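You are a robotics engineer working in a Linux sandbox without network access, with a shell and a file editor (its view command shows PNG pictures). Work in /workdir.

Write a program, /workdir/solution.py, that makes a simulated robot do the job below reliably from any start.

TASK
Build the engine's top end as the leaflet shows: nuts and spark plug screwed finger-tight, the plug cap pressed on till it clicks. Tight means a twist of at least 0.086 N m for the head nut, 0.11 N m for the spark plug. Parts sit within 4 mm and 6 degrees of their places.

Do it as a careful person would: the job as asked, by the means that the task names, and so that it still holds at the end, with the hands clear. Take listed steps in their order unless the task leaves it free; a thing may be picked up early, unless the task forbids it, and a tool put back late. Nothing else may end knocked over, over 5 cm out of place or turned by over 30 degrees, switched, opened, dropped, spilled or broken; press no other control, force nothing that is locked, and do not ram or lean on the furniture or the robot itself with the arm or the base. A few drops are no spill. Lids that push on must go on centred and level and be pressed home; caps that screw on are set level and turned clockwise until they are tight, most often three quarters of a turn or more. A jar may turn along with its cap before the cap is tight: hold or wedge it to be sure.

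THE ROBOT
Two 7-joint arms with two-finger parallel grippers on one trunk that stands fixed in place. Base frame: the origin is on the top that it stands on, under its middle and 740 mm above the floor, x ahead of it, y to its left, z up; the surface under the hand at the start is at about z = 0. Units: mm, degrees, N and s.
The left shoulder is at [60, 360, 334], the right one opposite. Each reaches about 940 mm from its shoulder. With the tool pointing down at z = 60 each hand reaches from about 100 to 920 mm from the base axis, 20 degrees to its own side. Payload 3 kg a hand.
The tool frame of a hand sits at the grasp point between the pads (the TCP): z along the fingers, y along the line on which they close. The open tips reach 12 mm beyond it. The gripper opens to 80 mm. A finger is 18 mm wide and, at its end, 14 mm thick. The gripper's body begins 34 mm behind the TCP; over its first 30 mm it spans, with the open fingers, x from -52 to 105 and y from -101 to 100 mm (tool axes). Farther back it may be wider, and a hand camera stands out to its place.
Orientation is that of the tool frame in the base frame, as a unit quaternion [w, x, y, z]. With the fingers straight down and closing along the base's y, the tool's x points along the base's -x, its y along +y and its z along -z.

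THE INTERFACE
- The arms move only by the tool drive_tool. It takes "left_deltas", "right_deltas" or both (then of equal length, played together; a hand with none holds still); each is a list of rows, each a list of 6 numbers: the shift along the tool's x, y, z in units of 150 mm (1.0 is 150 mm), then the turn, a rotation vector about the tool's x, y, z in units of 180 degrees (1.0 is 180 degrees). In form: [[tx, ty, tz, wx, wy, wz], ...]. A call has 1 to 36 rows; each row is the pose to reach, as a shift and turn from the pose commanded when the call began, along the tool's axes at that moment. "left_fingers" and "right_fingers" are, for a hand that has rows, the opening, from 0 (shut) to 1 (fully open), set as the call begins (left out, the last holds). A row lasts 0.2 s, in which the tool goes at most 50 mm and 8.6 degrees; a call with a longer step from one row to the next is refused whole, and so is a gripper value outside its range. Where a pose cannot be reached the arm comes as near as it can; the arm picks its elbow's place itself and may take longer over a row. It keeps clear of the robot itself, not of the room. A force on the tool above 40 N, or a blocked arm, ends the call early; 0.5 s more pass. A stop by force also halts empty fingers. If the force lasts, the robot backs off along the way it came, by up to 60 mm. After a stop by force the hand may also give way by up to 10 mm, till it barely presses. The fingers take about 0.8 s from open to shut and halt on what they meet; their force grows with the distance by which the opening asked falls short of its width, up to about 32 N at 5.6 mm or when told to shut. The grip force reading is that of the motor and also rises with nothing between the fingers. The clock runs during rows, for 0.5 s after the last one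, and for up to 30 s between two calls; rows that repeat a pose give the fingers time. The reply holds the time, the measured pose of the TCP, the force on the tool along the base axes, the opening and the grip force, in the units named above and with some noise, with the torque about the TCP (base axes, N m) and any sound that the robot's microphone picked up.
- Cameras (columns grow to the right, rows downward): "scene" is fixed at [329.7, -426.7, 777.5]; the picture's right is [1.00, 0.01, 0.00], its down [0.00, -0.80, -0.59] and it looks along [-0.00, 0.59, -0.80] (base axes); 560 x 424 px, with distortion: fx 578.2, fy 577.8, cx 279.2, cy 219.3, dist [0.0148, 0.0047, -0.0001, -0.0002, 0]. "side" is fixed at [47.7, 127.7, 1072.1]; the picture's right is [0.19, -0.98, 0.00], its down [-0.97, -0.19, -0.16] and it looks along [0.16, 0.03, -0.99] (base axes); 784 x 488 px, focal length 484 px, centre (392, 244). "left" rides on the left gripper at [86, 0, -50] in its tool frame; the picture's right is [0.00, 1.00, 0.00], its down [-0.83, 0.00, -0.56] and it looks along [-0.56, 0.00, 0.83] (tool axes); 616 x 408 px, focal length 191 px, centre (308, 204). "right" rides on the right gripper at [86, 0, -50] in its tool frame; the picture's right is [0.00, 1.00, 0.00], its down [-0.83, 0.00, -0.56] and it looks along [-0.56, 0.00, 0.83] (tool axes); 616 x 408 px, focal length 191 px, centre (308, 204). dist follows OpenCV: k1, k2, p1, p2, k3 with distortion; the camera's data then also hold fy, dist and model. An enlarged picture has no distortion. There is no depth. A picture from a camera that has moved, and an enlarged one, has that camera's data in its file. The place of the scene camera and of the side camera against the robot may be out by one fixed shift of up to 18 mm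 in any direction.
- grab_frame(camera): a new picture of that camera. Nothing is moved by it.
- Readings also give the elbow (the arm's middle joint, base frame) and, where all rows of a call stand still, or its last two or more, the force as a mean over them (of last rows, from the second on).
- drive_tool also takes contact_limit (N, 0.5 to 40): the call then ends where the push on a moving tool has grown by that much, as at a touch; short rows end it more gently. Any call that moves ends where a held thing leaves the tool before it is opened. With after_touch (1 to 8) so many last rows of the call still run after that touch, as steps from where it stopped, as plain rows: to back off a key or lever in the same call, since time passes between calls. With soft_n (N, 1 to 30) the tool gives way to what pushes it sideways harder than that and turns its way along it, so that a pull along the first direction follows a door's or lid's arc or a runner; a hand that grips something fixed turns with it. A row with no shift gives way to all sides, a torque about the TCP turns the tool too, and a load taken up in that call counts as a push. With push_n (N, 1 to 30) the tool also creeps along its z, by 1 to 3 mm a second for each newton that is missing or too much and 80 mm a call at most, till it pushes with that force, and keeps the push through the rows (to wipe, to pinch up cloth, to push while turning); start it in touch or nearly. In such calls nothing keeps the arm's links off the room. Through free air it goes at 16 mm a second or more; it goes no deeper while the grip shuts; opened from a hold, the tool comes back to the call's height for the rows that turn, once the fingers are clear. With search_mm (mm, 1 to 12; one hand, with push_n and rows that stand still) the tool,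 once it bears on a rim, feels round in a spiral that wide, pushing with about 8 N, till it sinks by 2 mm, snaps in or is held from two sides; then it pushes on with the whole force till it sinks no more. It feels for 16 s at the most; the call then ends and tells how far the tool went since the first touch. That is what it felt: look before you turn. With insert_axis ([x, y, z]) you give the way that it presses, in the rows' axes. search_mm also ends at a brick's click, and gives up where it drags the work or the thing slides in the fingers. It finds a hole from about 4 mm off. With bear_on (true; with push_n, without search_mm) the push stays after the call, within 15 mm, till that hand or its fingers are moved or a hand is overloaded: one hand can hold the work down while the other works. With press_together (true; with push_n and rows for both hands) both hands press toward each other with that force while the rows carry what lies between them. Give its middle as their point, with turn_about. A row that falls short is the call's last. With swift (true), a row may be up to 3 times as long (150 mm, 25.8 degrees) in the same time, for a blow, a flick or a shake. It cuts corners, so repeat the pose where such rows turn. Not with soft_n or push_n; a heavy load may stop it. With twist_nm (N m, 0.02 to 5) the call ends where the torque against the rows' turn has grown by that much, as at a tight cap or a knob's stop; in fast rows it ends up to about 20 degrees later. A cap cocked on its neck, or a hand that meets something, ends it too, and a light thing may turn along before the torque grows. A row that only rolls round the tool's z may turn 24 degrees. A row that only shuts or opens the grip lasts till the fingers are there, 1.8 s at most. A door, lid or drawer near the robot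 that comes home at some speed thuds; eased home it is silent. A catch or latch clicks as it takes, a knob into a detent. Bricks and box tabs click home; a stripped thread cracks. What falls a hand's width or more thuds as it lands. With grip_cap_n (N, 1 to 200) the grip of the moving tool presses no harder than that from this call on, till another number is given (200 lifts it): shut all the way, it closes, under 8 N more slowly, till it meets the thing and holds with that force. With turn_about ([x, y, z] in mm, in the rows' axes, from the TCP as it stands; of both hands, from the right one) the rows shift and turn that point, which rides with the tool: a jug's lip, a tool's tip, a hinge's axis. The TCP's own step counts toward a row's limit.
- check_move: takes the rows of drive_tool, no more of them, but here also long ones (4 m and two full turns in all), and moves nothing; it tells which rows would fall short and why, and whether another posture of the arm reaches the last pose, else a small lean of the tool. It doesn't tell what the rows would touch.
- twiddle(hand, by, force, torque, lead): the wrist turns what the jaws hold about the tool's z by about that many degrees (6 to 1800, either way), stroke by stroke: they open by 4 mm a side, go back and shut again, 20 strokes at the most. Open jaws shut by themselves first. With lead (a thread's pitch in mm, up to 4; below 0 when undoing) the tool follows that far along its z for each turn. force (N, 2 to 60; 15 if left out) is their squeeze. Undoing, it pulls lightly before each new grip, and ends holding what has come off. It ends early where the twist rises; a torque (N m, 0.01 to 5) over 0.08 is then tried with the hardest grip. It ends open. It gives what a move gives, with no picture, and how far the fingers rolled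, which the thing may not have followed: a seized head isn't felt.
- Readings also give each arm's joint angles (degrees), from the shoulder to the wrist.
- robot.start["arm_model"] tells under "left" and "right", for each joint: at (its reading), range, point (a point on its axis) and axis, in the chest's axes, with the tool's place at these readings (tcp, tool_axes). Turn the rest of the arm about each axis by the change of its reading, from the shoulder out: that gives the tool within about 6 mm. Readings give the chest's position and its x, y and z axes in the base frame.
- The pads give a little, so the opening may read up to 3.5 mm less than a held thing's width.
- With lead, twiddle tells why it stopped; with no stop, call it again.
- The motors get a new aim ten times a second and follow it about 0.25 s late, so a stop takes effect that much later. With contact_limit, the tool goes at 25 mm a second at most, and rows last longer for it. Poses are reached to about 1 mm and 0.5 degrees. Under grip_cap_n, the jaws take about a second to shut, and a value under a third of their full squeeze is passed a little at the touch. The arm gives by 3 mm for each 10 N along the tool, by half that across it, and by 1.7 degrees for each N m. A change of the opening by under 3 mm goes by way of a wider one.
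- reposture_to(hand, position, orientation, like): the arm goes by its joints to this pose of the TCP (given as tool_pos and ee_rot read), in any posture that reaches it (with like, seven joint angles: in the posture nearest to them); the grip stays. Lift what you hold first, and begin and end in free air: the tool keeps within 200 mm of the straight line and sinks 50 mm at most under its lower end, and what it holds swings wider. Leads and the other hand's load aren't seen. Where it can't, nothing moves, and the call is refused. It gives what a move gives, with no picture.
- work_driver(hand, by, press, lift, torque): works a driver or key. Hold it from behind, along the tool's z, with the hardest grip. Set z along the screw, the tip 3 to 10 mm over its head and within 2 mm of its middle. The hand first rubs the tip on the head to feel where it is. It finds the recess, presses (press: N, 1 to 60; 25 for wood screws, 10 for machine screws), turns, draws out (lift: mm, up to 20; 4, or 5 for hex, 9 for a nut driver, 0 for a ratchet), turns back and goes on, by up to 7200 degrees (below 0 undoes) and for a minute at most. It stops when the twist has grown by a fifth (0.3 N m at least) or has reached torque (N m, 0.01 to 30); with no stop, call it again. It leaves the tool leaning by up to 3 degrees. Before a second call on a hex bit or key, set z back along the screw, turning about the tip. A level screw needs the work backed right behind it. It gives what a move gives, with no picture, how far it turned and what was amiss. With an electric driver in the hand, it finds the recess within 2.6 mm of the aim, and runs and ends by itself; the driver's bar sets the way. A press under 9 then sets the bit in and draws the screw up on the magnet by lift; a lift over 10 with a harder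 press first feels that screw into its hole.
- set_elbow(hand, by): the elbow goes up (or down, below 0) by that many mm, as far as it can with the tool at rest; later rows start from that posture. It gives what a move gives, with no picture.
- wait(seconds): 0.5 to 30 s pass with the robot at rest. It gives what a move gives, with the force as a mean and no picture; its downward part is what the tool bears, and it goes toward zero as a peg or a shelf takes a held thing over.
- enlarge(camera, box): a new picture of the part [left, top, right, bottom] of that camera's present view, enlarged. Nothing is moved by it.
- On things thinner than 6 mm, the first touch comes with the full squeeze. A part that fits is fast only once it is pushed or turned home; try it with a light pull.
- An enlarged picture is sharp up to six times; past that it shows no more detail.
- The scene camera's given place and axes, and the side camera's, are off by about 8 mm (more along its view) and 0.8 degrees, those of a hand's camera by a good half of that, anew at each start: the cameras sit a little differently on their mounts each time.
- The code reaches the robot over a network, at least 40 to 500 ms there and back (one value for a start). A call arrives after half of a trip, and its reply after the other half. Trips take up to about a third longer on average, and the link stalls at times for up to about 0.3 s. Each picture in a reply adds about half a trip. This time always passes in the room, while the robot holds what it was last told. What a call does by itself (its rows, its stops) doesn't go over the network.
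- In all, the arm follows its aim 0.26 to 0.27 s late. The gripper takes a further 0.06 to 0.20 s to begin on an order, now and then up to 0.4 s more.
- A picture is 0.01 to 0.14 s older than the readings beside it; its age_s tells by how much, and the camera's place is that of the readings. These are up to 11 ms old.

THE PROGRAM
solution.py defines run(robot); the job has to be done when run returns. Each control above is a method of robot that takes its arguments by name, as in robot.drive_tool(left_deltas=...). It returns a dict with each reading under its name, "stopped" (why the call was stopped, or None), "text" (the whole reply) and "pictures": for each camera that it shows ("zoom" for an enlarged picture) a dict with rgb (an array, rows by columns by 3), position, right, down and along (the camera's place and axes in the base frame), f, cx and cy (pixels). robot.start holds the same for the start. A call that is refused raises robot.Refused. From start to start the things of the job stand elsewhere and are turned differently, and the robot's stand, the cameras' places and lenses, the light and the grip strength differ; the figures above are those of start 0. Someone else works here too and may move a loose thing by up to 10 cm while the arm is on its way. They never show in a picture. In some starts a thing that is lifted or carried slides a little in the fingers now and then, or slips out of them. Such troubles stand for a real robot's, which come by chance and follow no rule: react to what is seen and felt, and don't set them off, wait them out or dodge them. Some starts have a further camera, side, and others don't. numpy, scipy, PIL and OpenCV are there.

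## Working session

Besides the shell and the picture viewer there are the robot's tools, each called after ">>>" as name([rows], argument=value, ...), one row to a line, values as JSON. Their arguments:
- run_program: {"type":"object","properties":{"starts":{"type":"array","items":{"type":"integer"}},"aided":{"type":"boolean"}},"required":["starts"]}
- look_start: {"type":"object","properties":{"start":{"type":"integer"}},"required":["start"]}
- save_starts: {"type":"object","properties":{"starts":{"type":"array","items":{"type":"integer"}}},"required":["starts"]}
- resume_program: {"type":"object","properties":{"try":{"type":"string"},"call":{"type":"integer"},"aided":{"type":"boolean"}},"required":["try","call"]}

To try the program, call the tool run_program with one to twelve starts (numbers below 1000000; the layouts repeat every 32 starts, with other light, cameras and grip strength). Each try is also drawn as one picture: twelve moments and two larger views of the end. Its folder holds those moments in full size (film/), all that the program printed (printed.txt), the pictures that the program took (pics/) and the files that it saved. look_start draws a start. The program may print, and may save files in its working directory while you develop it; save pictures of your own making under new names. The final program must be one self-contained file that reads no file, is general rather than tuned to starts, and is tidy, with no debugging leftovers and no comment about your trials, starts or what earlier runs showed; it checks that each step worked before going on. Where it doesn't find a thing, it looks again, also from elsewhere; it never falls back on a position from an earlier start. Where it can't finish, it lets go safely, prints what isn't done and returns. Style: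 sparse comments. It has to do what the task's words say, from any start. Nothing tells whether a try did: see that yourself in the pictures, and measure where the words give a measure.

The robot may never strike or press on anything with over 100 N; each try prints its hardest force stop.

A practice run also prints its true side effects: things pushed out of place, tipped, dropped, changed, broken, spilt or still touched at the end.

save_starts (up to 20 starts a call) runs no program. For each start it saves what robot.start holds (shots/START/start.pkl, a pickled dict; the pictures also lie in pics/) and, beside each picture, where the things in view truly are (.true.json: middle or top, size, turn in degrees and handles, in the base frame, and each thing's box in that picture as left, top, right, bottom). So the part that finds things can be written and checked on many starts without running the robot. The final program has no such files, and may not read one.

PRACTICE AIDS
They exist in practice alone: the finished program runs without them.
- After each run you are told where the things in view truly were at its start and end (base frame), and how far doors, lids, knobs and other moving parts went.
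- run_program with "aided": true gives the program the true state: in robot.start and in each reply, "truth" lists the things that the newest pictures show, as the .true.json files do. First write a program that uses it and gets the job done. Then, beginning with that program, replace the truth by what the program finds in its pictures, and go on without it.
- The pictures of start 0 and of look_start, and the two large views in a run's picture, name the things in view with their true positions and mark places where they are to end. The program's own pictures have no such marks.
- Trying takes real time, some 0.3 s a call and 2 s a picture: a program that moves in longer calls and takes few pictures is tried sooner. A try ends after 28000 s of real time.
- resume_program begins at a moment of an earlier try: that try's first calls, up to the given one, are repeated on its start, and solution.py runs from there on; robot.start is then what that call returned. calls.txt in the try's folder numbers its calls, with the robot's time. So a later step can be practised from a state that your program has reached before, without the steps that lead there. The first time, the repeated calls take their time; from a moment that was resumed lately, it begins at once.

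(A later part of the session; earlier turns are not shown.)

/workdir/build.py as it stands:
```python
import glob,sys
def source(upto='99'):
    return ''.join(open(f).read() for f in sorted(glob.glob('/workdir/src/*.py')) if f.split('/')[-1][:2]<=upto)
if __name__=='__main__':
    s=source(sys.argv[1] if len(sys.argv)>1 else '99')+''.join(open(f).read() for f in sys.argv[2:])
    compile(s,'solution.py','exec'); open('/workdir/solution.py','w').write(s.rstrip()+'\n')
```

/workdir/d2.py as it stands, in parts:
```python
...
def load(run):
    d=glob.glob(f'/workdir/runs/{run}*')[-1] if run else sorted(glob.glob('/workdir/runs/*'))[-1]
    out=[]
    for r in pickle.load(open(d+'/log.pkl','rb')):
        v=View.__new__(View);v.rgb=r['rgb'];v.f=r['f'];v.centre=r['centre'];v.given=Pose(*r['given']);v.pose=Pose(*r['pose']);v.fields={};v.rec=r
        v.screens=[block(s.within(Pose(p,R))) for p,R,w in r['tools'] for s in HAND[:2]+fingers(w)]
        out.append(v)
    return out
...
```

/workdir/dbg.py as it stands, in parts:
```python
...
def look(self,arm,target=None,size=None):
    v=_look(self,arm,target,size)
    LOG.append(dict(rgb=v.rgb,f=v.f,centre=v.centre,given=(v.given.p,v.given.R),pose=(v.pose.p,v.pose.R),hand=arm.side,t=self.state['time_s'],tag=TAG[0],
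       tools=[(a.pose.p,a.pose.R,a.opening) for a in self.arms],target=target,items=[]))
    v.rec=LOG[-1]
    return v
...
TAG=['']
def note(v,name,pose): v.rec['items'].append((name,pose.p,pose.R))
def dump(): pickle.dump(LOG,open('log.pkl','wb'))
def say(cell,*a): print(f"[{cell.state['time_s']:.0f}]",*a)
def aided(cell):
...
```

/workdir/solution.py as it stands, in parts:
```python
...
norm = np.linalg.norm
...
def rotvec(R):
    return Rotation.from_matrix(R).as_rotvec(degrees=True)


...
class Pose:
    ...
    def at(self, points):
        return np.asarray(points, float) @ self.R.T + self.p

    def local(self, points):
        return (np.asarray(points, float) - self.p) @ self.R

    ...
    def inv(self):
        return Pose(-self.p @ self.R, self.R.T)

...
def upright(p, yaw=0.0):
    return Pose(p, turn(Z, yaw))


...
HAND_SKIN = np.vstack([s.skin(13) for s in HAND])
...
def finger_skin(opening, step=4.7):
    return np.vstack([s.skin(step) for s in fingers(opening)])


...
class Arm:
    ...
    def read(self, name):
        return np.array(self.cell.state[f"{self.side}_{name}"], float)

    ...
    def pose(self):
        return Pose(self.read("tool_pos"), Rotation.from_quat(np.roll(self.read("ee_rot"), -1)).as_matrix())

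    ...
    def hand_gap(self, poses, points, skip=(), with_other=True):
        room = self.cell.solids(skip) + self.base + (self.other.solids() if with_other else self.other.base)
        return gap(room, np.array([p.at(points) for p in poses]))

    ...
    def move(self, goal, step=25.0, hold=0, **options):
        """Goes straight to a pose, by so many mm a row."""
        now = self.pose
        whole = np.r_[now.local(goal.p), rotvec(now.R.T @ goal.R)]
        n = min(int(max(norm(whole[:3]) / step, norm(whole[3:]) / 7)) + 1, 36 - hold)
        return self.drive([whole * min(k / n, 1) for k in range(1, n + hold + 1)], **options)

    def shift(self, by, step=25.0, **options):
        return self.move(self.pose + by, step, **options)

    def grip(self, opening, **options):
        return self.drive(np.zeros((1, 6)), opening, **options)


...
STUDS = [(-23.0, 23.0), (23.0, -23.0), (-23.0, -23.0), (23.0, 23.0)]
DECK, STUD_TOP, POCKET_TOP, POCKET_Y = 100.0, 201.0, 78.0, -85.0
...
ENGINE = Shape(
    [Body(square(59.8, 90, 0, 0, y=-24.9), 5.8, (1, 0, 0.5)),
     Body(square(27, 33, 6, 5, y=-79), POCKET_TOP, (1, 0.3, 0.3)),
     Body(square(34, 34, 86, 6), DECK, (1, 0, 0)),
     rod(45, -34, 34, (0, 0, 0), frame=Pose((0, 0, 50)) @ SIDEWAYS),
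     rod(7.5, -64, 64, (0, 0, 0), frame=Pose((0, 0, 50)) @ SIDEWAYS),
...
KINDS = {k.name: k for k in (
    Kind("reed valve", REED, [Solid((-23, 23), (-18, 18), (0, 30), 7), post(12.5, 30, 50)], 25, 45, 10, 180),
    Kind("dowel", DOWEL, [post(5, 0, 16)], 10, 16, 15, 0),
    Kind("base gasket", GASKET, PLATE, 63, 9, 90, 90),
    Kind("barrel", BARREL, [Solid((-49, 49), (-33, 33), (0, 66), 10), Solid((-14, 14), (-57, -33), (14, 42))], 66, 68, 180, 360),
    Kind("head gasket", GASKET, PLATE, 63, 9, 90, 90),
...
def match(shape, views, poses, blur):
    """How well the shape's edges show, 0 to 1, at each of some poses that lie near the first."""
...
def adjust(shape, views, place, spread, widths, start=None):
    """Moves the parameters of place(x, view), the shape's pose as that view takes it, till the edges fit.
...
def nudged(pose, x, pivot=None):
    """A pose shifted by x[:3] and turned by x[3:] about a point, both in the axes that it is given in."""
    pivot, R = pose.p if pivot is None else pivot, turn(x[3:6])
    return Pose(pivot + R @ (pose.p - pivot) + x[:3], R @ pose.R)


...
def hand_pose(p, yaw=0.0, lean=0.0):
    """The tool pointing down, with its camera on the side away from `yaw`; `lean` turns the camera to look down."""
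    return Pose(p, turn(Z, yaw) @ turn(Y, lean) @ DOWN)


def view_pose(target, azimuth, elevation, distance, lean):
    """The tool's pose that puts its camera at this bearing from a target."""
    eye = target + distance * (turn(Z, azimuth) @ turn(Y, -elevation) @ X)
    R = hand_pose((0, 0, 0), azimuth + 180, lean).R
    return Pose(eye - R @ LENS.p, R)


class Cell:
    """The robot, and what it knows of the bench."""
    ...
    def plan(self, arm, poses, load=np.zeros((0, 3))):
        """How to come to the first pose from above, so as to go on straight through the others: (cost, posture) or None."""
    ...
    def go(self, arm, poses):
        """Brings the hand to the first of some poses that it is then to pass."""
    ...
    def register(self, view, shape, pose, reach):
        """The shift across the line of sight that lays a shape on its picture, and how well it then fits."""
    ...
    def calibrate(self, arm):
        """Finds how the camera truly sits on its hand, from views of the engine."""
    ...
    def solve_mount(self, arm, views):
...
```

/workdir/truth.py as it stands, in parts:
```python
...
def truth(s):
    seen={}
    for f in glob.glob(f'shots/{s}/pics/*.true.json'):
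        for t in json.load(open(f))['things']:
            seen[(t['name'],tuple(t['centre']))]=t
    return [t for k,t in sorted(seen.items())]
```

```bash
cd /workdir && cat src/70_cell.py dbg.py probe.py d2.py truth.py
```

```text
SAFE_Z = 300.0
PICTURE = vec(616, 408)
FOCAL = 190.7


def hand_pose(p, yaw=0.0, lean=0.0):
    """The tool pointing down, with its camera on the side away from `yaw`; `lean` turns the camera to look down."""
    return Pose(p, turn(Z, yaw) @ turn(Y, lean) @ DOWN)


def view_pose(target, azimuth, elevation, distance, lean):
    """The tool's pose that puts its camera at this bearing from a target."""
    eye = target + distance * (turn(Z, azimuth) @ turn(Y, -elevation) @ X)
    R = hand_pose((0, 0, 0), azimuth + 180, lean).R
    return Pose(eye - R @ LENS.p, R)


class Cell:
    """The robot, and what it knows of the bench."""

    def __init__(self, robot):
        self.robot, self.state = robot, dict(robot.start)
        self.arms = [Arm(self, side) for side in ("left", "right")]
        self.arms[0].other, self.arms[1].other = self.arms[::-1]
        self.fixed = {"trunk": TRUNK, "bench": [Solid((-3000, 3000), (-3000, 3000), (-100, 0))]}
        self.things = []
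        self.engine = None

    def call(self, control, **arguments):
        try:
            reply = getattr(self.robot, control)(**arguments)
        except self.robot.Refused as refusal:
            raise Failed(f"{control} was refused: {refusal}") from None
        self.state.update(reply)
        return reply

    def solids(self, skip=()):
        return ([s for name, group in self.fixed.items() if name not in skip for s in group]
                + [s for thing in self.things if thing not in skip for s in thing.solids()])

    def look(self, arm, target=None, size=None):
        """A picture from a hand's camera; with a target, enlarged to show `size` mm round it."""
        if target is None:
            picture = self.call("grab_frame", camera=arm.side)["pictures"][arm.side]
        else:
            seen = (arm.pose @ LENS @ arm.mount).local(target)
            half = PICTURE / 2 / np.clip(PICTURE[1] * seen[2] ** 2 / (FOCAL * size * norm(seen)), 1.01, 6)
            middle = np.clip(PICTURE / 2 + FOCAL * seen[:2] / seen[2], half, PICTURE - half)
            picture = self.call("enlarge", camera=arm.side, box=np.r_[middle - half, middle + half].tolist())["pictures"]["zoom"]
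        hands = [s.within(a.pose) for a in self.arms for s in HAND[:2] + fingers(a.opening)]
        return View(picture, arm.mount, [block(s) for s in hands])

    def screened(self, view, skip=()):
        """The same view, with the other known things near its line of sight as screens."""
        other = copy.copy(view)
        other.screens = view.screens + [block(s) for s in self.solids(("bench", "walls", *skip))]
        return other

    def in_sight(self, eye, points, extra=(), skip=()):
        bodies = [block(s) for s in self.solids(("bench", "walls", *skip)) + list(extra)]
        return 1 - np.any([b.hides(points, eye) for b in bodies], 0).mean()

    def make_way(self, arm, postures):
        """Takes the other arm to rest if it stands near any of these postures."""
        other = arm.other
        mine = np.vstack([arm.chain.balls(postures).reshape(-1, 3)] + [p.at(HAND_HULL[::4]) for p in arm.chain.tool(postures)])
        radii = np.r_[np.tile(arm.chain.radii, len(postures)), np.zeros(len(postures) * len(HAND_HULL[::4]))]

        def room(q):
            theirs = np.vstack([other.chain.balls(q)[0], other.chain.tool(q)[0].at(HAND_HULL[::4])])
            sizes = np.r_[other.chain.radii, np.full(len(HAND_HULL[::4]), 25)]
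            return (norm(mine[:, None] - theirs, axis=-1) - radii[:, None] - sizes).min()

        if room(other.q) > 30:
            return
        rests = np.array([(a, b, 0, c, 0, 180 - c - b, a) for a in (0, -20, 20, -45, -80) for b, c in ((-50, 145), (-45, 100), (-50, 50))])
        rests = rests[other.link_gap(rests) > 20]
        rests = rests[other.hand_gap(other.chain.tool(rests), HAND_HULL) > 30]
        if len(rests):
            self.rise(other)
            other.travel(max(rests, key=lambda q: min(room(q), 90) - 0.1 * norm(q - other.q)))

    def rise(self, arm):
        """Lifts the hand straight up, as far toward a safe height as it is free to go."""
        shell = np.vstack([HAND_HULL, arm.load])
        now = arm.pose
        for height in np.arange(SAFE_Z - now.p[2], 10, -45):
            poses = [now + Z * h for h in np.arange(height, 0, -20)]
            path = arm.follow(arm.q, [now, poses[0]])
            if path is not None and arm.link_gap(path[1:]).min() > 8 and arm.hand_gap(poses, shell).min() > 4:
                arm.move(poses[0], 40)
                return

    def plan(self, arm, poses, load=np.zeros((0, 3))):
        """How to come to the first pose from above, so as to go on straight through the others: (cost, posture) or None."""
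        shell = np.vstack([HAND_HULL, load])
        first = poses[0]
        for height in [*np.arange(SAFE_Z - first.p[2], 10, -45), 0]:
            above = [first + Z * h for h in np.arange(height, 0, -20)]
            if above and arm.hand_gap(above, shell, with_other=False).min() < 6:
                continue
            found = arm.posture(above[:1] + poses, with_other=False)
            if found:
                return found[1] + 0.1 * (SAFE_Z - first.p[2] - height), found[0]
            if arm.posture(poses, with_other=False) is None:
                return None
        return None

    def go(self, arm, poses):
        """Brings the hand to the first of some poses that it is then to pass."""
        path = arm.follow(arm.q, [arm.pose] + poses) if norm(arm.pose.p - poses[0].p) < 130 else None
        if path is not None and norm(rotvec(arm.pose.R.T @ poses[0].R)) < 100:
            between = [arm.pose.toward(poses[0], k) for k in np.linspace(0.1, 0.9, 9)]
            shell = np.vstack([HAND_SKIN, finger_skin(arm.opening, 10), arm.load])
            if arm.link_gap(path, False).min() > 14 and arm.hand_gap(between, shell, with_other=False).min() > 6:
                self.make_way(arm, path[::2])
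                return arm.move(poses[0])
        plan = self.plan(arm, poses, arm.load)
        if plan is None:
            raise Failed(f"the {arm.side} arm does not reach {poses[0].p.round()}")
        path = arm.follow(plan[1], arm.chain.tool(plan[1]) + poses)
        self.rise(arm)
        self.make_way(arm, np.vstack([np.linspace(arm.q, plan[1], 6), plan[1] if path is None else path[::2]]))
        arm.travel(plan[1])
        return arm.move(poses[0], 35)

    def go_look(self, arm, target, bearings, skip=()):
        """Goes to the best of some (azimuth, elevation, distance, cost) from which a target is in sight."""
        choices = []
        shell = np.vstack([HAND_HULL, finger_skin(arm.opening, 30)])
        around = target + 9 * np.vstack([np.eye(3), -np.eye(3)[:2]])
        for azimuth, elevation, distance, cost in bearings:
            for lean in (0, 15, 30):
                pose = view_pose(target, azimuth, elevation, distance, lean)
                off = elevation - 55.8 - lean
                if abs(off + 3) > 33 or arm.hand_gap([pose], shell, with_other=False)[0] < 25:
                    continue
                found = arm.posture([pose], with_other=False, need=20)
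                if found:
                    choices.append((found[1] + cost + 0.7 * abs(off), len(choices), pose))
        for _, _, pose in sorted(choices):
            if self.in_sight((pose @ LENS).p, around, arm.base + arm.other.base, skip) > 0.7:
                return self.go(arm, [pose])
        raise Failed(f"the {arm.side} camera has no view of {target.round()}")

    def register(self, view, shape, pose, reach):
        """The shift across the line of sight that lays a shape on its picture, and how well it then fits."""
        across = view.pose.R[:, :2]
        x = np.zeros(2)
        if reach > 2:
            grid = sorted(itertools.product(np.arange(-reach, reach + 1, 1.5), repeat=2), key=norm)
            x = np.array(grid[match(shape, [view], [pose + across @ g for g in grid], 1.2).argmax()])
        x = adjust(shape, [view], lambda x, _: pose + across @ x, (20, 20), (1.0, 0.5, 0.25)[reach < 1:], x)
        return across @ x, match(shape, [view], [pose + across @ x], 0.3)[0]

    def calibrate(self, arm):
        """Finds how the camera truly sits on its hand, from views of the engine."""
        views, target = [], self.engine.at((0, -25, 100))
        near = np.degrees(np.arctan2(*(arm.shoulder - target)[1::-1]))
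        for azimuth, elevation in ((near - 75, 55), (near - 30, 88), (near, 50), (near + 75, 55), (near + 140, 70)):
            try:
                self.go_look(arm, target, [(azimuth + d, elevation + e, r, 2 * abs(d) + 2 * abs(e) + abs(r - 280) / 2)
                                           for d in (0, -20, 20, -40, 40) for e in (0, -15) for r in (280, 360)], ("engine",))
            except Failed:
                continue
            views.append(self.look(arm, target, 230))
        return views

    def solve_mount(self, arm, views):
        engine = self.engine

        def place(x, view):
            return view.pose @ (view.given @ nudged(Pose(), x[:6])).inv @ nudged(engine, np.r_[x[6:9], 0, 0, x[9]])

        spread = vec(6, 6, 8, 0.7, 0.7, 0.7, 10, 10, 0.7, 2)
        corners = square(25, 55, 0, y=-30)
        corners = np.vstack([corners, corners * 0.5 + 200 * Z])
        seen = [view.project((engine + self.register(view, ENGINE, engine, 21)[0]).at(corners)) for view in views]

        def misses(x):
            return np.concatenate([x / spread] + [(v.project(place(x, v).at(corners)) - uv).ravel() / 8 for v, uv in zip(views, seen)])

        x = least_squares(misses, np.zeros(10), loss="soft_l1").x
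        x = adjust(ENGINE, views, place, spread, (2.5, 1.5, 0.8, 0.4, 0.25, 0.25), x)
        arm.mount = nudged(Pose(), x[:6])
        arm.engine = nudged(engine, np.r_[x[6:9], 0, 0, x[9]])
        return [match(ENGINE, [v], [place(x, v)], 0.3)[0] for v in views]


import pickle,time
np.set_printoptions(precision=2,suppress=True,linewidth=170)
LOG=[]
_look=Cell.look
def look(self,arm,target=None,size=None):
    v=_look(self,arm,target,size)
    LOG.append(dict(rgb=v.rgb,f=v.f,centre=v.centre,given=(v.given.p,v.given.R),pose=(v.pose.p,v.pose.R),hand=arm.side,t=self.state['time_s'],tag=TAG[0],
       tools=[(a.pose.p,a.pose.R,a.opening) for a in self.arms],target=target,items=[]))
    v.rec=LOG[-1]
    return v
Cell.look=look
TAG=['']
def note(v,name,pose): v.rec['items'].append((name,pose.p,pose.R))
def dump(): pickle.dump(LOG,open('log.pkl','wb'))
def say(cell,*a): print(f"[{cell.state['time_s']:.0f}]",*a)
def aided(cell):
    T=cell.state['truth']
    g=[t for t in T if t['name']=='base gasket'][0]['centre']
    E=cell.engine=Pose((g[0]+75,g[1]-245,0))
    cell.fixed['walls']=[Solid((-2000,2000),(410,600),(0,2000),0,E),Solid((405,600),(-2000,2000),(0,2000),0,E)]
    cell.fixed['next']=[Solid((-130,130),(-600,-420),(0,32),0,E),Solid((-130,400),(-1500,-580),(0,260),0,E),Solid((165,400),(-1500,-450),(0,265),0,E)]
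    cell.fixed['holder']=[Solid((40,100),(-330,-190),(0,40),0,E)]
    cell.fixed['rack']=[Solid((-92,-58),(105,295),(0,18),0,E)]
    cell.fixed['engine']=[s.within(E) for s in CASE]
    names={'hollow dowel':'dowel','cylinder barrel':'barrel','cylinder head':'head','head nut':'nut'}
    for t in T:
        n=names.get(t['name'],t['name'])
        if n=='top end leaflet':
            cell.fixed['leaflet']=[Solid((-210,210),(0,150),(0,305)).within(upright(t['centre'][:2]+[0],t['yaw'])@Pose((0,-97,0),turn(X,-28.7)))]
        elif n in KINDS:
            P=upright(t['centre'][:2]+[t['foot_top_z'][0]],t['yaw'])
            if n=='barrel': P=P@Pose((0,12,0))
            cell.things.append(Thing(KINDS[n],P))
def run(robot):
    try: probe(robot)
    finally: dump()
def st(cell,arm,r,tag):
    say(cell,tag,'p',arm.engine.local(arm.pose.p),'F',arm.read('wrist_force'),'T',arm.read('ft_torque'),'w',arm.opening,arm.read('gripper_force'),'|',r['stopped'],[l for l in r['text'].split('\n') if not l.startswith(('left_','right_','chest','time_s','left joints','right joints','hardest','stops so'))])
def probe(robot):
    cell=Cell(robot);aided(cell)
    L,R=cell.arms
    for arm in (R,L):
        TAG[0]='cal';t=time.time()
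        V=cell.calibrate(arm);f=cell.solve_mount(arm,V)
        say(cell,arm.side,np.array(f),arm.mount.p,rotvec(arm.mount.R),arm.engine.p,arm.engine.yaw,time.time()-t)
    def watch():
        tgt=cell.engine.at((0,0,190))
        cell.go(R,[view_pose(tgt,-75,25,290,-12)])
    watch()
    def pick(thing,yaws):
        arm=L;k=thing.kind;TAG[0]='pick '+k.name
        op=min(80,k.width+14)
        best=None
        for yaw in yaws:
            G=thing.pose@hand_pose((0,0,k.height),yaw);H=G+Z*70
            g=arm.hand_gap([G,G+Z*20,G+Z*45,H],np.vstack([HAND_SKIN,finger_skin(op)]),(thing,'bench'),False).min()
            if g<2: continue
            p=cell.plan(arm,[H,G])
            if p and (best is None or p[0]-3*min(g,20)<best[0]): best=(p[0]-3*min(g,20),yaw,G,H)
        _,yaw,G,H=best
        arm.grip(op);cell.go(arm,[H,G])
        v=cell.look(arm,thing.middle,k.size*1.2+10)
        x=adjust(k.shape,[v],lambda x,v:nudged(thing.pose,x),[3,3,.3,.01,.01,3],[1.5,.8,.4,.25]);thing.pose=nudged(thing.pose,x);note(v,k.name,thing.pose)
        G=thing.pose@hand_pose((0,0,k.height),yaw)
        say(cell,k.name,'seen',x,'yaw',yaw)
        r=arm.move(G,contact_limit=8);say(cell,' at',arm.pose.p-G.p)
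        r=arm.grip(0);st(cell,arm,r,' grip')
        held=arm.pose.inv@thing.pose
        cell.things.remove(thing);arm.load=held.at(k.skin)
        r=arm.shift(Z*50,hold=3);st(cell,arm,r,' lifted');say(cell,arm.read('mean force'))
        return held
    def present(thing,held,goal,lift):
        arm=L;k=thing.kind;TAG[0]='align '+k.name
        T=arm.engine@goal@held.inv
        cell.go(arm,[T+Z*lift,T])
        for it in range(2):
            P=arm.pose@held
            V=[cell.look(a,P.p+Z*(k.top/2-8),k.size+40) for a in (L,R)]
            for v,a in zip(V,(L,R)):
                s,f=cell.register(v,ENGINE,a.engine,1);say(cell,'  reg',s,f)
                v.pose=arm.engine@(a.engine+s).inv@v.pose;v.rec['pose']=(v.pose.p,v.pose.R);note(v,'ENGINE',arm.engine)
            tool=arm.pose
            sp=[2,2,2,2,3,3 if k.period else .01]
            for W in (V[:1],V):
                x=adjust(k.shape,W,lambda x,v:tool@nudged(held,x,np.zeros(3)),sp,[1.5,.8,.4,.25,.2]);say(cell,'  inhand',x,[match(k.shape,[v],[tool@nudged(held,x,np.zeros(3))],.3)[0].round(2) for v in W])
            held=nudged(held,x,np.zeros(3))
            for v in V: note(v,k.name,tool@held)
            T=arm.engine@goal@held.inv
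            for n in range(4):
                arm.move(T+Z*lift);e=arm.pose.p-(T+Z*lift).p;say(cell,'  err',e,rotvec(arm.pose.R@T.R.T))
                if norm(e[:2])<.35: break
            break
        return held,T
    def down(thing,held,T,zs,**kw):
        arm=L;TAG[0]='down '+thing.kind.name
        for z in zs:
            r=arm.move(T+Z*(z-arm.engine.local((T@held).p)[2]),6,**kw);st(cell,arm,r,f' to {z}: foot {arm.engine.local((arm.pose@held).p)}')
            if r['stopped']: break
        cell.look(R,(arm.pose@held).p+Z*thing.kind.top/2,thing.kind.size+40)
    def release(thing,goal,by=8):
        arm=L;TAG[0]='after '+thing.kind.name
        r=arm.grip(min(80,thing.kind.width+by));st(cell,arm,r,' open');arm.load=np.zeros((0,3))
        r=arm.shift(Z*60);st(cell,arm,r,' up')
        thing.pose=cell.engine@goal;cell.things.append(thing)
        cell.look(R,thing.middle,thing.kind.size+40);r=robot.grab_frame(camera='scene')
        print([(t['name'],t['centre'],t['yaw'],t['tilt']) for t in r['truth'] if norm(np.array(t['centre'][:2])-cell.engine.p[:2])<100 and t['centre'][2]>50])
    get=lambda n:[t for t in cell.things if t.kind.name==n and t.pose.p[2]<40][0]
    t=get('reed valve');held=pick(t,[0,180])
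    for y in (90,270):
        goal=upright((0,POCKET_Y,POCKET_TOP),y)
        if (goal@held.inv).R[1,0]<0: break
    held,T=present(t,held,goal,8);down(t,held,T,[70,60,48],contact_limit=6);release(t,goal+Z*-25)
    def free_goal(p,held,yaw): return Pose(p,hand_pose(p,yaw).R@held.R)
    for x,y in STUDS[::2]:
        t=get('dowel');held=pick(t,range(0,360,15))
        g=free_goal((x,y,STUD_TOP),held,0);g=upright(g.p,g.yaw)
        held,T=present(t,held,g,6);down(t,held,T,[196,186,160],contact_limit=5);release(t,Pose((x,y,92)))
    t=get('base gasket');held=pick(t,[90,270])
    g=upright((0,0,STUD_TOP),round(free_goal((0,0,0),held,0).yaw/90)*90)
    held,T=present(t,held,g,6);down(t,held,T,[196,162],contact_limit=5);release(t,Pose((0,0,100)))
import pickle,time,glob,sys
from build import source
from mont import mont
from dev import hcat,vcat
exec(source('89'))
def overlay(view,items,crop=None,size=400,flip=False):
    im=view.rgb[...,::-1].copy(); im=(255*(im/255.)**.8).astype('u1')
    x0=y0=0;s=1
    P=[view.project(pose.at(view.edges(sh,pose)[0])) for sh,pose in items]
    if crop and sum(map(len,P)):
        a=np.vstack(P);c=(a.min(0)+a.max(0))/2;h=np.ptp(a,axis=0).max()*crop/2+4
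        x0,y0=c-h;s=size/(2*h)
        im=cv2.warpAffine(im,np.array([[s,0,-x0*s],[0,s,-y0*s]]),(size,size),flags=cv2.INTER_CUBIC)
    elif crop: im=cv2.resize(im,(size,size))
    for k,a in enumerate(P):
        for u in (a-(x0,y0))*s: cv2.circle(im,(int(u[0]*16),int(u[1]*16)),10,[(0,255,0),(255,0,255),(0,200,255)][k%3],-1,cv2.LINE_AA,4)
    return im[::-1,::-1].copy() if flip else im
def label(im,t):
    cv2.putText(im,t,(3,14),0,.45,(0,0,0),3);cv2.putText(im,t,(3,14),0,.45,(0,255,255),1);return im
np.set_printoptions(precision=2,suppress=True,linewidth=170)
def tune(make,params,score,steps=(.8,.4,.2,.1)):
    p=dict(params);best=score(make(**p))
    for s in steps:
        for k in p:
            for d in (1,-1):
                for _ in range(6):
                    q=dict(p);q[k]=round(q[k]+d*s,2);v=score(make(**q))
                    if v<=best:break
                    p,best=q,v
    return p,best
def load(run):
    d=glob.glob(f'/workdir/runs/{run}*')[-1] if run else sorted(glob.glob('/workdir/runs/*'))[-1]
    out=[]
    for r in pickle.load(open(d+'/log.pkl','rb')):
        v=View.__new__(View);v.rgb=r['rgb'];v.f=r['f'];v.centre=r['centre'];v.given=Pose(*r['given']);v.pose=Pose(*r['pose']);v.fields={};v.rec=r
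        v.screens=[block(s.within(Pose(p,R))) for p,R,w in r['tools'] for s in HAND[:2]+fingers(w)]
        out.append(v)
    return out
def shape_of(n): return KINDS[n].shape if n in KINDS else globals()[n]
def sheet(V,idx,cols=4,scale=.75,marks=True,name='v/a.png'):
    ims=[]
    for i in idx:
        v=V[i];im=overlay(v,[(shape_of(n),Pose(p,R)) for n,p,R in v.rec['items']] if marks else [],flip=True)
        ims.append(label(cv2.resize(im,None,fx=scale,fy=scale,interpolation=cv2.INTER_AREA),f"{i} {v.rec['hand'][0]} {v.rec['t']:.0f}s {v.rec['tag']}"))
    cv2.imwrite(name,mont(ims,cols))
import json,glob
def truth(s):
    seen={}
    for f in glob.glob(f'shots/{s}/pics/*.true.json'):
        for t in json.load(open(f))['things']:
            seen[(t['name'],tuple(t['centre']))]=t
    return [t for k,t in sorted(seen.items())]
```

```bash
cd /workdir && cat runs/009_start26/printed.txt | head -40; python3 - <<'E'
from truth import truth
for s in range(32):
    T=truth(s)
    g=[t for t in T if t['name']=='base gasket']
    print(s,' '.join(f"{t['name'].split()[-1][:6]}({t['centre'][0]:.0f},{t['centre'][1]:.0f},{t['yaw']:.0f})" for t in T if t['name'] in ('reed valve','hollow dowel','cylinder barrel','cylinder head','head nut','spark plug','plug cap')))
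print(truth(0))
E
nproc; free -g
```

```text
[20] right [0.59 0.63 0.58 0.54 0.56] [  2.37  -3.67 -11.28] [-0.27  0.16  0.42] [321.12 154.63   0.2 ] -0.1934186802478233 13.76552700996399
[50] left [0.56 0.62 0.53 0.56 0.6 ] [-0.66 -0.59 -1.23] [-0.36 -0.07  0.29] [320.52 155.69  -1.08] 0.13004087300548292 16.963876485824585
Traceback (most recent call last):
  File "solution.py", line 891, in run
    try: probe(robot)
         ~~~~~^^^^^^^
  File "solution.py", line 964, in probe
    t=get('reed valve');held=pick(t,[0,180])
                             ~~~~^^^^^^^^^^^
  File "solution.py", line 916, in pick
    _,yaw,G,H=best
    ^^^^^^^^^
TypeError: cannot unpack non-iterable NoneType object
0 barrel(239,516,-159) head(402,352,76) nut(207,-15,-167) nut(265,-132,-38) nut(298,-20,-155) nut(427,130,156) dowel(92,183,31) dowel(128,-33,69) cap(284,28,165) valve(167,38,95) plug(402,225,-83)
1 barrel(391,295,128) head(356,420,176) nut(170,-13,48) nut(234,-10,80) nut(246,122,117) nut(333,-211,52) dowel(299,259,120) dowel(315,-7,-85) cap(354,-255,98) valve(124,122,-96) plug(187,190,75)
2 barrel(392,305,-74) head(358,444,-25) nut(162,53,130) nut(192,-198,111) nut(225,26,-32) nut(236,-231,16) dowel(209,142,-69) dowel(420,93,122) cap(425,39,-132) valve(77,-189,-17) plug(338,-67,-43)
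3 barrel(417,170,-107) head(440,321,165) nut(140,51,107) nut(144,198,160) nut(211,-185,-62) nut(426,22,-79) dowel(62,80,19) dowel(228,193,112) cap(316,-58,145) valve(438,-74,-18) plug(393,-209,-65)
4 barrel(376,317,-1) head(385,449,138) nut(103,-68,-177) nut(117,4,-158) nut(392,89,-115) nut(432,61,51) dowel(207,-209,112) cap(208,83,62) valve(220,-114,112) plug(385,-108,28)
5 barrel(405,324,123) head(279,511,156) nut(187,49,-40) nut(208,128,-118) nut(465,106,106) nut(473,-63,-159) dowel(123,179,-153) dowel(256,-182,100) cap(310,-121,141) valve(285,-33,90) plug(460,139,111)
6 barrel(185,-3,170) head(202,178,-91) nut(85,-174,-79) nut(192,-115,102) nut(346,-1,-36) nut(448,-122,-172) dowel(241,-146,-156) dowel(303,-159,24) cap(150,-112,-16) valve(468,108,179) plug(286,23,-44)
7 barrel(162,161,167) head(412,339,4) nut(128,50,-113) nut(180,56,54) nut(233,-143,-33) nut(255,-9,33) dowel(414,148,20) dowel(422,177,-104) cap(174,-208,3) valve(148,-117,0) plug(334,13,68)
8 barrel(121,81,-69) head(311,497,151) nut(80,-106,121) nut(223,191,-129) nut(433,-153,-118) nut(444,-72,-67) dowel(248,-4,-89) dowel(370,-190,35) cap(158,-107,-5) valve(218,-131,4) plug(215,-219,-76)
9 barrel(363,332,-74) head(427,475,130) nut(259,-76,-28) nut(277,-15,152) nut(457,-105,150) nut(470,-249,-33) dowel(211,43,48) dowel(401,222,-97) cap(323,-94,-32) valve(301,-231,25) plug(379,125,-69)
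10 barrel(96,181,-48) head(382,400,-154) nut(188,-127,112) nut(193,139,-45) nut(224,-127,-22) nut(489,-133,-132) dowel(218,-214,-73) dowel(413,23,-60) cap(347,-71,33) valve(142,24,22) plug(267,192,165)
11 barrel(391,471,-110) head(389,640,-96) nut(55,183,-35) nut(232,81,107) nut(246,136,44) nut(442,334,3) dowel(200,272,-18) dowel(293,64,-108) cap(278,199,164) valve(465,243,-101) plug(282,456,-165)
12 barrel(407,289,-179) head(419,479,141) nut(189,-94,36) nut(328,-73,-157) nut(369,26,-115) nut(413,64,-148) dowel(252,-76,-24) dowel(439,-205,25) cap(443,105,136) valve(199,-29,-58) plug(203,87,-166)
13 barrel(382,263,-120) head(374,456,5) nut(193,182,123) nut(228,-168,33) nut(327,6,-96) nut(425,69,112) dowel(79,34,162) dowel(114,-123,-24) cap(317,-44,94) valve(429,131,-94) plug(190,139,-67)
14 barrel(260,505,-7) head(412,459,-77) nut(198,7,-175) nut(224,100,-66) nut(435,14,35) nut(470,-124,-166) dowel(118,69,-150) dowel(415,154,46) cap(391,-6,-106) valve(221,199,35) plug(253,-250,72)
15 barrel(406,303,86) head(406,457,-88) nut(240,31,-141) nut(244,-48,57) nut(404,-206,51) nut(459,29,169) dowel(234,180,-52) dowel(299,-32,-70) cap(156,236,-132) valve(461,-197,-94) plug(368,113,88)
16 barrel(366,666,41) head(35,563,-72) nut(111,78,-178) nut(189,354,-52) nut(228,226,-152) nut(389,472,-40) dowel(88,228,-47) dowel(326,173,-67) cap(221,312,-104) valve(244,77,-41) plug(389,223,113)
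17 barrel(364,290,2) head(432,449,-63) nut(90,72,7) nut(96,-160,70) nut(195,-20,-108) nut(208,142,142) dowel(195,85,-3) dowel(443,46,-14) cap(164,29,-154) valve(276,-257,-7) plug(382,30,28)
18 barrel(196,68,-105) head(387,310,170) nut(222,153,153) nut(306,-78,-42) nut(369,15,-95) nut(413,148,61) dowel(181,-90,-112) dowel(258,-186,79) cap(451,-17,127) valve(434,209,-17) plug(151,-72,94)
19 barrel(379,694,-10) head(362,829,142) nut(198,297,24) nut(280,366,121) nut(319,384,-179) nut(434,589,-9) dowel(396,152,-150) dowel(416,524,-133) cap(393,191,124) valve(203,587,-14) plug(265,241,-162)
20 barrel(403,368,63) head(287,497,-21) nut(138,205,37) nut(329,-91,127) nut(387,-241,163) nut(506,-108,171) dowel(310,-124,-160) dowel(467,-122,176) cap(202,28,151) valve(309,-226,46) plug(302,-55,-79)
21 barrel(401,306,-169) head(466,451,-85) nut(116,122,-71) nut(276,-78,9) nut(319,-235,-16) nut(412,161,-45) dowel(240,-56,-52) dowel(328,-108,-101) cap(458,-25,122) valve(208,98,83) plug(243,-143,-93)
22 barrel(387,352,-122) head(367,498,-18) nut(165,-264,173) nut(205,-18,-170) nut(303,-25,-20) nut(375,-199,-11) dowel(120,99,95) dowel(214,190,129) cap(275,-129,28) valve(146,-101,-29) plug(353,5,86)
23 barrel(372,365,-113) head(254,507,105) nut(60,-192,-62) nut(205,-104,19) nut(208,229,-99) nut(218,95,-160) dowel(161,21,171) dowel(278,-115,-173) cap(186,-169,-138) valve(447,163,-15) plug(150,116,77)
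24 barrel(136,64,-73) head(425,364,-56) nut(220,188,-147) nut(271,-40,-18) nut(330,-94,-125) nut(331,-7,60) dowel(434,168,89) dowel(464,38,-44) cap(466,123,123) valve(278,-183,37) plug(387,248,-164)
25 barrel(136,174,152) head(361,373,39) nut(233,-30,-56) nut(260,-243,86) nut(268,-40,-117) nut(435,-14,-117) dowel(326,-241,-133) dowel(402,78,-75) cap(319,-128,166) valve(240,-96,-39) plug(214,-156,-23)
26 barrel(365,316,-90) head(366,458,90) nut(184,-43,-13) nut(284,-232,130) nut(298,-157,-93) nut(315,-21,124) dowel(173,226,127) dowel(236,-177,-12) cap(136,69,-23) valve(471,164,177) plug(284,-94,36)
27 barrel(43,184,163) head(423,455,-43) nut(146,160,18) nut(302,-57,87) nut(331,-148,128) nut(367,279,-81) dowel(207,56,-56) dowel(249,210,-40) cap(105,-166,102) valve(305,-4,-14) plug(231,222,-171)
28 barrel(365,306,-74) head(406,434,-85) nut(112,-114,-175) nut(327,-152,-10) nut(435,212,-49) nut(444,149,32) dowel(319,-16,-101) dowel(382,-196,-66) cap(329,-109,-33) valve(263,56,53) plug(440,-51,-81)
29 barrel(134,520,164) head(88,660,-72) nut(218,594,-175) nut(320,318,54) nut(413,545,20) nut(446,585,-125) dowel(59,219,-20) dowel(217,509,175) cap(447,284,-105) valve(305,221,68) plug(282,278,-173)
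30 barrel(397,337,-162) head(389,483,-145) nut(111,93,151) nut(308,287,-69) nut(318,9,-106) nut(449,65,170) dowel(425,116,-124) dowel(442,150,-96) cap(307,-47,-79) valve(199,162,74) plug(326,-147,123)
31 barrel(313,301,116) head(344,433,-27) nut(119,-89,-168) nut(153,173,-104) nut(157,216,142) nut(195,-45,-144) dowel(283,1,-69) dowel(416,65,111) cap(127,33,38) valve(382,139,30) plug(216,248,88)
[{'name': 'base gasket', 'centre': [245.0, 400.0, 19.0], 'size': [63.0, 63.0, 2.0], 'yaw': -90.0, 'tilt': 0, 'foot_top_z': [18.0, 20.0], 'box': [272, 3, 309, 52]}, {'name': 'cylinder barrel', 'centre': [239.0, 516.0, 33.0], 'size': [98.0, 90.0, 66.0], 'yaw': -159.0, 'tilt': 0, 'foot_top_z': [0.0, 66.0], 'box': [325, 0, 389, 66]}, {'name': 'cylinder head', 'centre': [402.0, 352.0, 12.0], 'size': [98.0, 66.0, 24.0], 'yaw': 76.0, 'tilt': 0, 'foot_top_z': [0.0, 24.0], 'box': [251, 101, 298, 142]}, {'name': 'head gasket', 'centre': [245.0, 300.0, 19.0], 'size': [63.0, 63.0, 2.0], 'yaw': -90.0, 'tilt': 0, 'foot_top_z': [18.0, 20.0], 'box': [212, 4, 255, 52]}, {'name': 'head nut', 'centre': [207.0, -15.0, 9.0], 'size': [15.0, 13.0, 18.0], 'yaw': -167.0, 'tilt': 0, 'foot_top_z': [0.0, 18.0], 'box': [39, 0, 59, 9]}, {'name': 'head nut', 'centre': [265.0, -132.0, 9.0], 'size': [15.0, 13.0, 18.0], 'yaw': -38.0, 'tilt': 0, 'foot_top_z': [0.0, 18.0], 'box': [0, 41, 22, 52]}, {'name': 'head nut', 'centre': [298.0, -20.0, 9.0], 'size': [15.0, 13.0, 18.0], 'yaw': -155.0, 'tilt': 0, 'foot_top_z': [0.0, 18.0]}, {'name': 'head nut', 'centre': [427.0, 130.0, 9.0], 'size': [15.0, 13.0, 18.0], 'yaw': 156.0, 'tilt': 0, 'foot_top_z': [0.0, 18.0], 'box': [176, 130, 186, 138]}, {'name': 'hollow dowel', 'centre': [92.0, 183.0, 8.0], 'size': [10.0, 10.0, 16.0], 'yaw': 31.0, 'tilt': 0, 'foot_top_z': [0.0, 16.0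]}, {'name': 'hollow dowel', 'centre': [128.0, -33.0, 8.0], 'size': [10.0, 10.0, 16.0], 'yaw': 69.0, 'tilt': 0, 'foot_top_z': [0.0, 16.0]}, {'name': 'plug cap', 'centre': [284.0, 28.0, 25.0], 'size': [20.0, 20.0, 49.0], 'yaw': 165.0, 'tilt': 0, 'foot_top_z': [0.0, 49.0], 'box': [76, 50, 109, 60]}, {'name': 'reed valve', 'centre': [167.0, 38.0, 25.0], 'size': [46.0, 36.0, 50.0], 'yaw': 95.0, 'tilt': 0, 'foot_top_z': [0.0, 50.0]}, {'name': 'spark plug', 'centre': [402.0, 225.0, 36.0], 'size': [24.0, 21.0, 72.0], 'yaw': -83.0, 'tilt': 0, 'foot_top_z': [0.0, 73.0], 'box': [205, 118, 223, 131]}, {'name': 'top end leaflet', 'centre': [598.0, 147.0, 133.0], 'size': [420.0, 193.0, 265.0], 'yaw': -88.0, 'tilt': 0, 'foot_top_z': [0.0, 265.0], 'box': [57, 160, 287, 293]}]
2
               total        used        free      shared  buff/cache   available
Mem:               3           0           3           0           0           3
Swap:              0           0           0
```

View /workdir/start0/pics/000_scene.png

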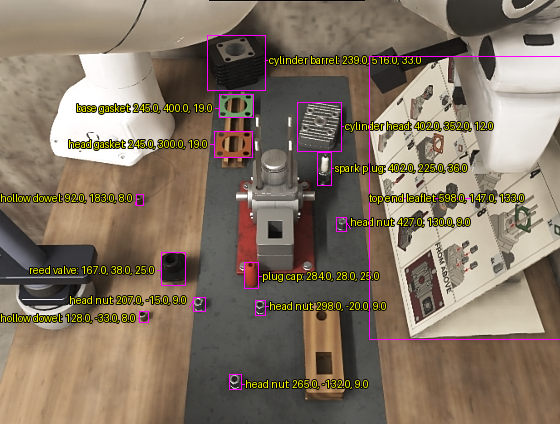

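```bash
cd /workdir && head -5 runs/009_start26/calls.txt && tail -3 runs/009_start26/calls.txt && python3 - <<'E'
import re
s=open('dbg.py').read()
s+='''
import io,base64
NCALL=[0]
_call=Cell.call
def call(self,control,**a):
    NCALL[0]+=1
    return _call(self,control,**a)
Cell.call=call
class _P(pickle.Pickler):
    def persistent_id(self,o):
        if isinstance(o,type) and globals().get(o.__name__) is o and o.__module__==Pose.__module__: return ('g',o.__name__)
        if isinstance(o,Kind): return ('k',o.name)
        if type(o).__name__=='Robot': return ('r',0)
def checkpoint(cell,name):
    st=cell.state;cell.state={k:v for k,v in st.items() if k!='pictures'}
    with open(f'ck_{NCALL[0]}_{name}.pkl'.replace(' ','_'),'wb') as f: _P(f).dump((NCALL[0],cell))
    cell.state=st;print('checkpoint',NCALL[0],name)
def restore(robot):
    if 'RESUME' not in globals(): return None
    class U(pickle.Unpickler):
        def persistent_load(self,p): return globals()[p[1]] if p[0]=='g' else KINDS[p[1]] if p[0]=='k' else robot
    NCALL[0],cell=U(io.BytesIO(base64.b64decode(RESUME))).load()
    cell.state.update(robot.start)
    return cell
'''
open('dbg.py','w').write(s)
E
cat > build.py <<'E'
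import glob,sys,base64
def source(upto='99'):
    return ''.join(open(f).read() for f in sorted(glob.glob('/workdir/src/*.py')) if f.split('/')[-1][:2]<=upto)
if __name__=='__main__':
    s=source(sys.argv[1] if len(sys.argv)>1 else '99')
    for f in sys.argv[2:]:
        s+=f"RESUME={base64.b64encode(open(f,'rb').read())!r}\n" if f.endswith('.pkl') else open(f).read()
    compile(s,'solution.py','exec'); open('/workdir/solution.py','w').write(s.rstrip()+'\n')
E
cat > probe.py <<'E'
def run(robot):
    try: probe(robot)
    finally: dump()
def extra(r): return [l for l in r['text'].split('\n') if not l.startswith(('left_','right_','chest','time_s','left joints','right joints','hardest','stops so'))]
def st(cell,arm,r,tag):
    say(cell,tag,'p',arm.engine.local(arm.pose.p),'F',arm.read('wrist_force'),'T',arm.read('ft_torque'),'w',arm.opening,arm.read('gripper_force'),'|',r['stopped'],extra(r))
def probe(robot):
    cell=restore(robot)
    if cell is None:
        cell=Cell(robot);aided(cell);cell.step=0
        for arm in cell.arms[::-1]:
            TAG[0]='cal';t=time.time()
            V=cell.calibrate(arm);f=cell.solve_mount(arm,V)
            say(cell,arm.side,np.array(f),arm.mount.p,rotvec(arm.mount.R),arm.engine.p,arm.engine.yaw,time.time()-t)
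        cell.go(cell.arms[1],[view_pose(cell.engine.at((0,0,190)),-75,25,290,-12)])
        checkpoint(cell,'cal')
    L,R=cell.arms
    def pick(thing,yaws):
        arm=L;k=thing.kind;TAG[0]='pick '+k.name
        op=min(80,k.width+14)
        best=None
        for yaw in yaws:
            G=thing.pose@hand_pose((0,0,k.height),yaw);H=G+Z*70
            g=arm.hand_gap([G,G+Z*20,G+Z*45,H],np.vstack([HAND_SKIN,finger_skin(op)]),(thing,'bench'),False).min()
            if g<1: continue
            p=cell.plan(arm,[H,G])
            if p and (best is None or p[0]-3*min(g,20)<best[0]): best=(p[0]-3*min(g,20),yaw,G,H)
        _,yaw,G,H=best
        arm.grip(op);cell.go(arm,[H,G])
        v=cell.look(arm,thing.middle,k.size*1.2+10)
        x=adjust(k.shape,[v],lambda x,v:nudged(thing.pose,x),[3,3,.3,.01,.01,3],[1.5,.8,.4,.25]);thing.pose=nudged(thing.pose,x);note(v,k.name,thing.pose)
        G=thing.pose@hand_pose((0,0,k.height),yaw)
        say(cell,k.name,'seen',x,'yaw',yaw)
        r=arm.move(G,contact_limit=8);say(cell,' at',arm.pose.p-G.p)
        r=arm.grip(0);st(cell,arm,r,' grip')
        held=arm.pose.inv@thing.pose
        cell.things.remove(thing);arm.load=held.at(k.skin)
        r=arm.shift(Z*50,hold=3);st(cell,arm,r,' lifted');say(cell,arm.read('mean force'))
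        return held
    def present(thing,held,goal,lift):
        arm=L;k=thing.kind;TAG[0]='align '+k.name
        T=arm.engine@goal@held.inv
        cell.go(arm,[T+Z*lift,T])
        P=arm.pose@held
        V=[cell.look(a,P.p+Z*(k.top/2-8),k.size+40) for a in (L,R)]
        for v,a in zip(V,(L,R)):
            s,f=cell.register(v,ENGINE,a.engine,1);say(cell,'  reg',s,f)
            v.pose=arm.engine@(a.engine+s).inv@v.pose;v.rec['pose']=(v.pose.p,v.pose.R);note(v,'ENGINE',arm.engine)
        tool=arm.pose
        sp=[2,2,2,2,3,3 if k.period else .01]
        for W in (V[:1],V):
            x=adjust(k.shape,W,lambda x,v:tool@nudged(held,x,np.zeros(3)),sp,[1.5,.8,.4,.25,.2]);say(cell,'  inhand',x,[match(k.shape,[v],[tool@nudged(held,x,np.zeros(3))],.3)[0].round(2) for v in W])
        held=nudged(held,x,np.zeros(3))
        for v in V: note(v,k.name,tool@held)
        T=arm.engine@goal@held.inv
        for n in range(4):
            arm.move(T+Z*lift);e=arm.pose.p-(T+Z*lift).p;say(cell,'  err',e,rotvec(arm.pose.R@T.R.T))
            if norm(e[:2])<.35: break
        return held,T
    def down(thing,held,T,zs,**kw):
        arm=L;TAG[0]='down '+thing.kind.name
        for z in zs:
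            r=arm.move(T+Z*(z-arm.engine.local((T@held).p)[2]),6,**kw);st(cell,arm,r,f' to {z}: foot {arm.engine.local((arm.pose@held).p)}')
            if r['stopped']: break
        cell.look(R,(arm.pose@held).p+Z*thing.kind.top/2,thing.kind.size+40)
    def release(thing,goal,by=8):
        arm=L;TAG[0]='after '+thing.kind.name
        r=arm.grip(min(80,thing.kind.width+by));st(cell,arm,r,' open');arm.load=np.zeros((0,3))
        r=arm.shift(Z*60);st(cell,arm,r,' up')
        thing.pose=cell.engine@goal;cell.things.append(thing)
        cell.look(R,thing.middle,thing.kind.size+40);tell()
    def tell():
        r=cell.call('grab_frame',camera='scene')
        print([(t['name'],t['centre'],t['yaw'],t['tilt']) for t in r['truth'] if norm(np.array(t['centre'][:2])-cell.engine.p[:2])<100 and t['centre'][2]>50])
    get=lambda n:[t for t in cell.things if t.kind.name==n and t.pose.p[2]<40][0]
    def free_goal(p,held,yaw): return Pose(p,hand_pose(p,yaw).R@held.R)
    def reed():
        t=get('reed valve');held=pick(t,[0,180])
        for y in (90,270):
            goal=upright((0,POCKET_Y,POCKET_TOP),y)
            if (goal@held.inv).R[1,0]<0: break
        held,T=present(t,held,goal,8);down(t,held,T,[70,60,48],contact_limit=6);release(t,goal+Z*-25)
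    def dowel(x,y):
        t=get('dowel');held=pick(t,range(0,360,15))
        g=free_goal((x,y,STUD_TOP),held,0);g=upright(g.p,g.yaw)
        held,T=present(t,held,g,6);down(t,held,T,[196,186,160],contact_limit=5);release(t,Pose((x,y,92)))
    def gasket(name,z):
        t=get(name);held=pick(t,[0,90,180,270])
        g=upright((0,0,STUD_TOP),round(free_goal((0,0,0),held,0).yaw/90)*90)
        held,T=present(t,held,g,6);down(t,held,T,[196,162],contact_limit=5);release(t,Pose((0,0,z)))
    def barrel():
        t=get('barrel');held=pick(t,[0,180])
        g=upright((0,0,STUD_TOP),-90)
        held,T=present(t,held,g,6);down(t,held,T,[196,160,140,130,112,104,98],contact_limit=6);release(t,upright((0,0,102),-90))
    def head():
        t=get('head');held=pick(t,[0,180])
        g=min([upright((0,0,STUD_TOP),a) for a in (90,-90)],key=lambda g:(g@held.inv).R[1,0])
        held,T=present(t,held,g,6);down(t,held,T,[196,180,165],contact_limit=6);release(t,g+Z*-31)
    steps=[reed,lambda:dowel(*STUDS[0]),lambda:dowel(*STUDS[2]),lambda:gasket('base gasket',100),barrel,lambda:gasket('head gasket',168),head]
    while cell.step<len(steps):
        steps[cell.step]();cell.step+=1;checkpoint(cell,str(cell.step))
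E
python3 build.py 89 dbg.py probe.py
```

```text
1 2.4 s reposture_to
2 3.2 s drive_tool
3 3.4 s enlarge
4 6.1 s drive_tool
5 6.2 s enlarge
37 55.9 s reposture_to
38 57.6 s reposture_to
39 58.5 s drive_tool
```

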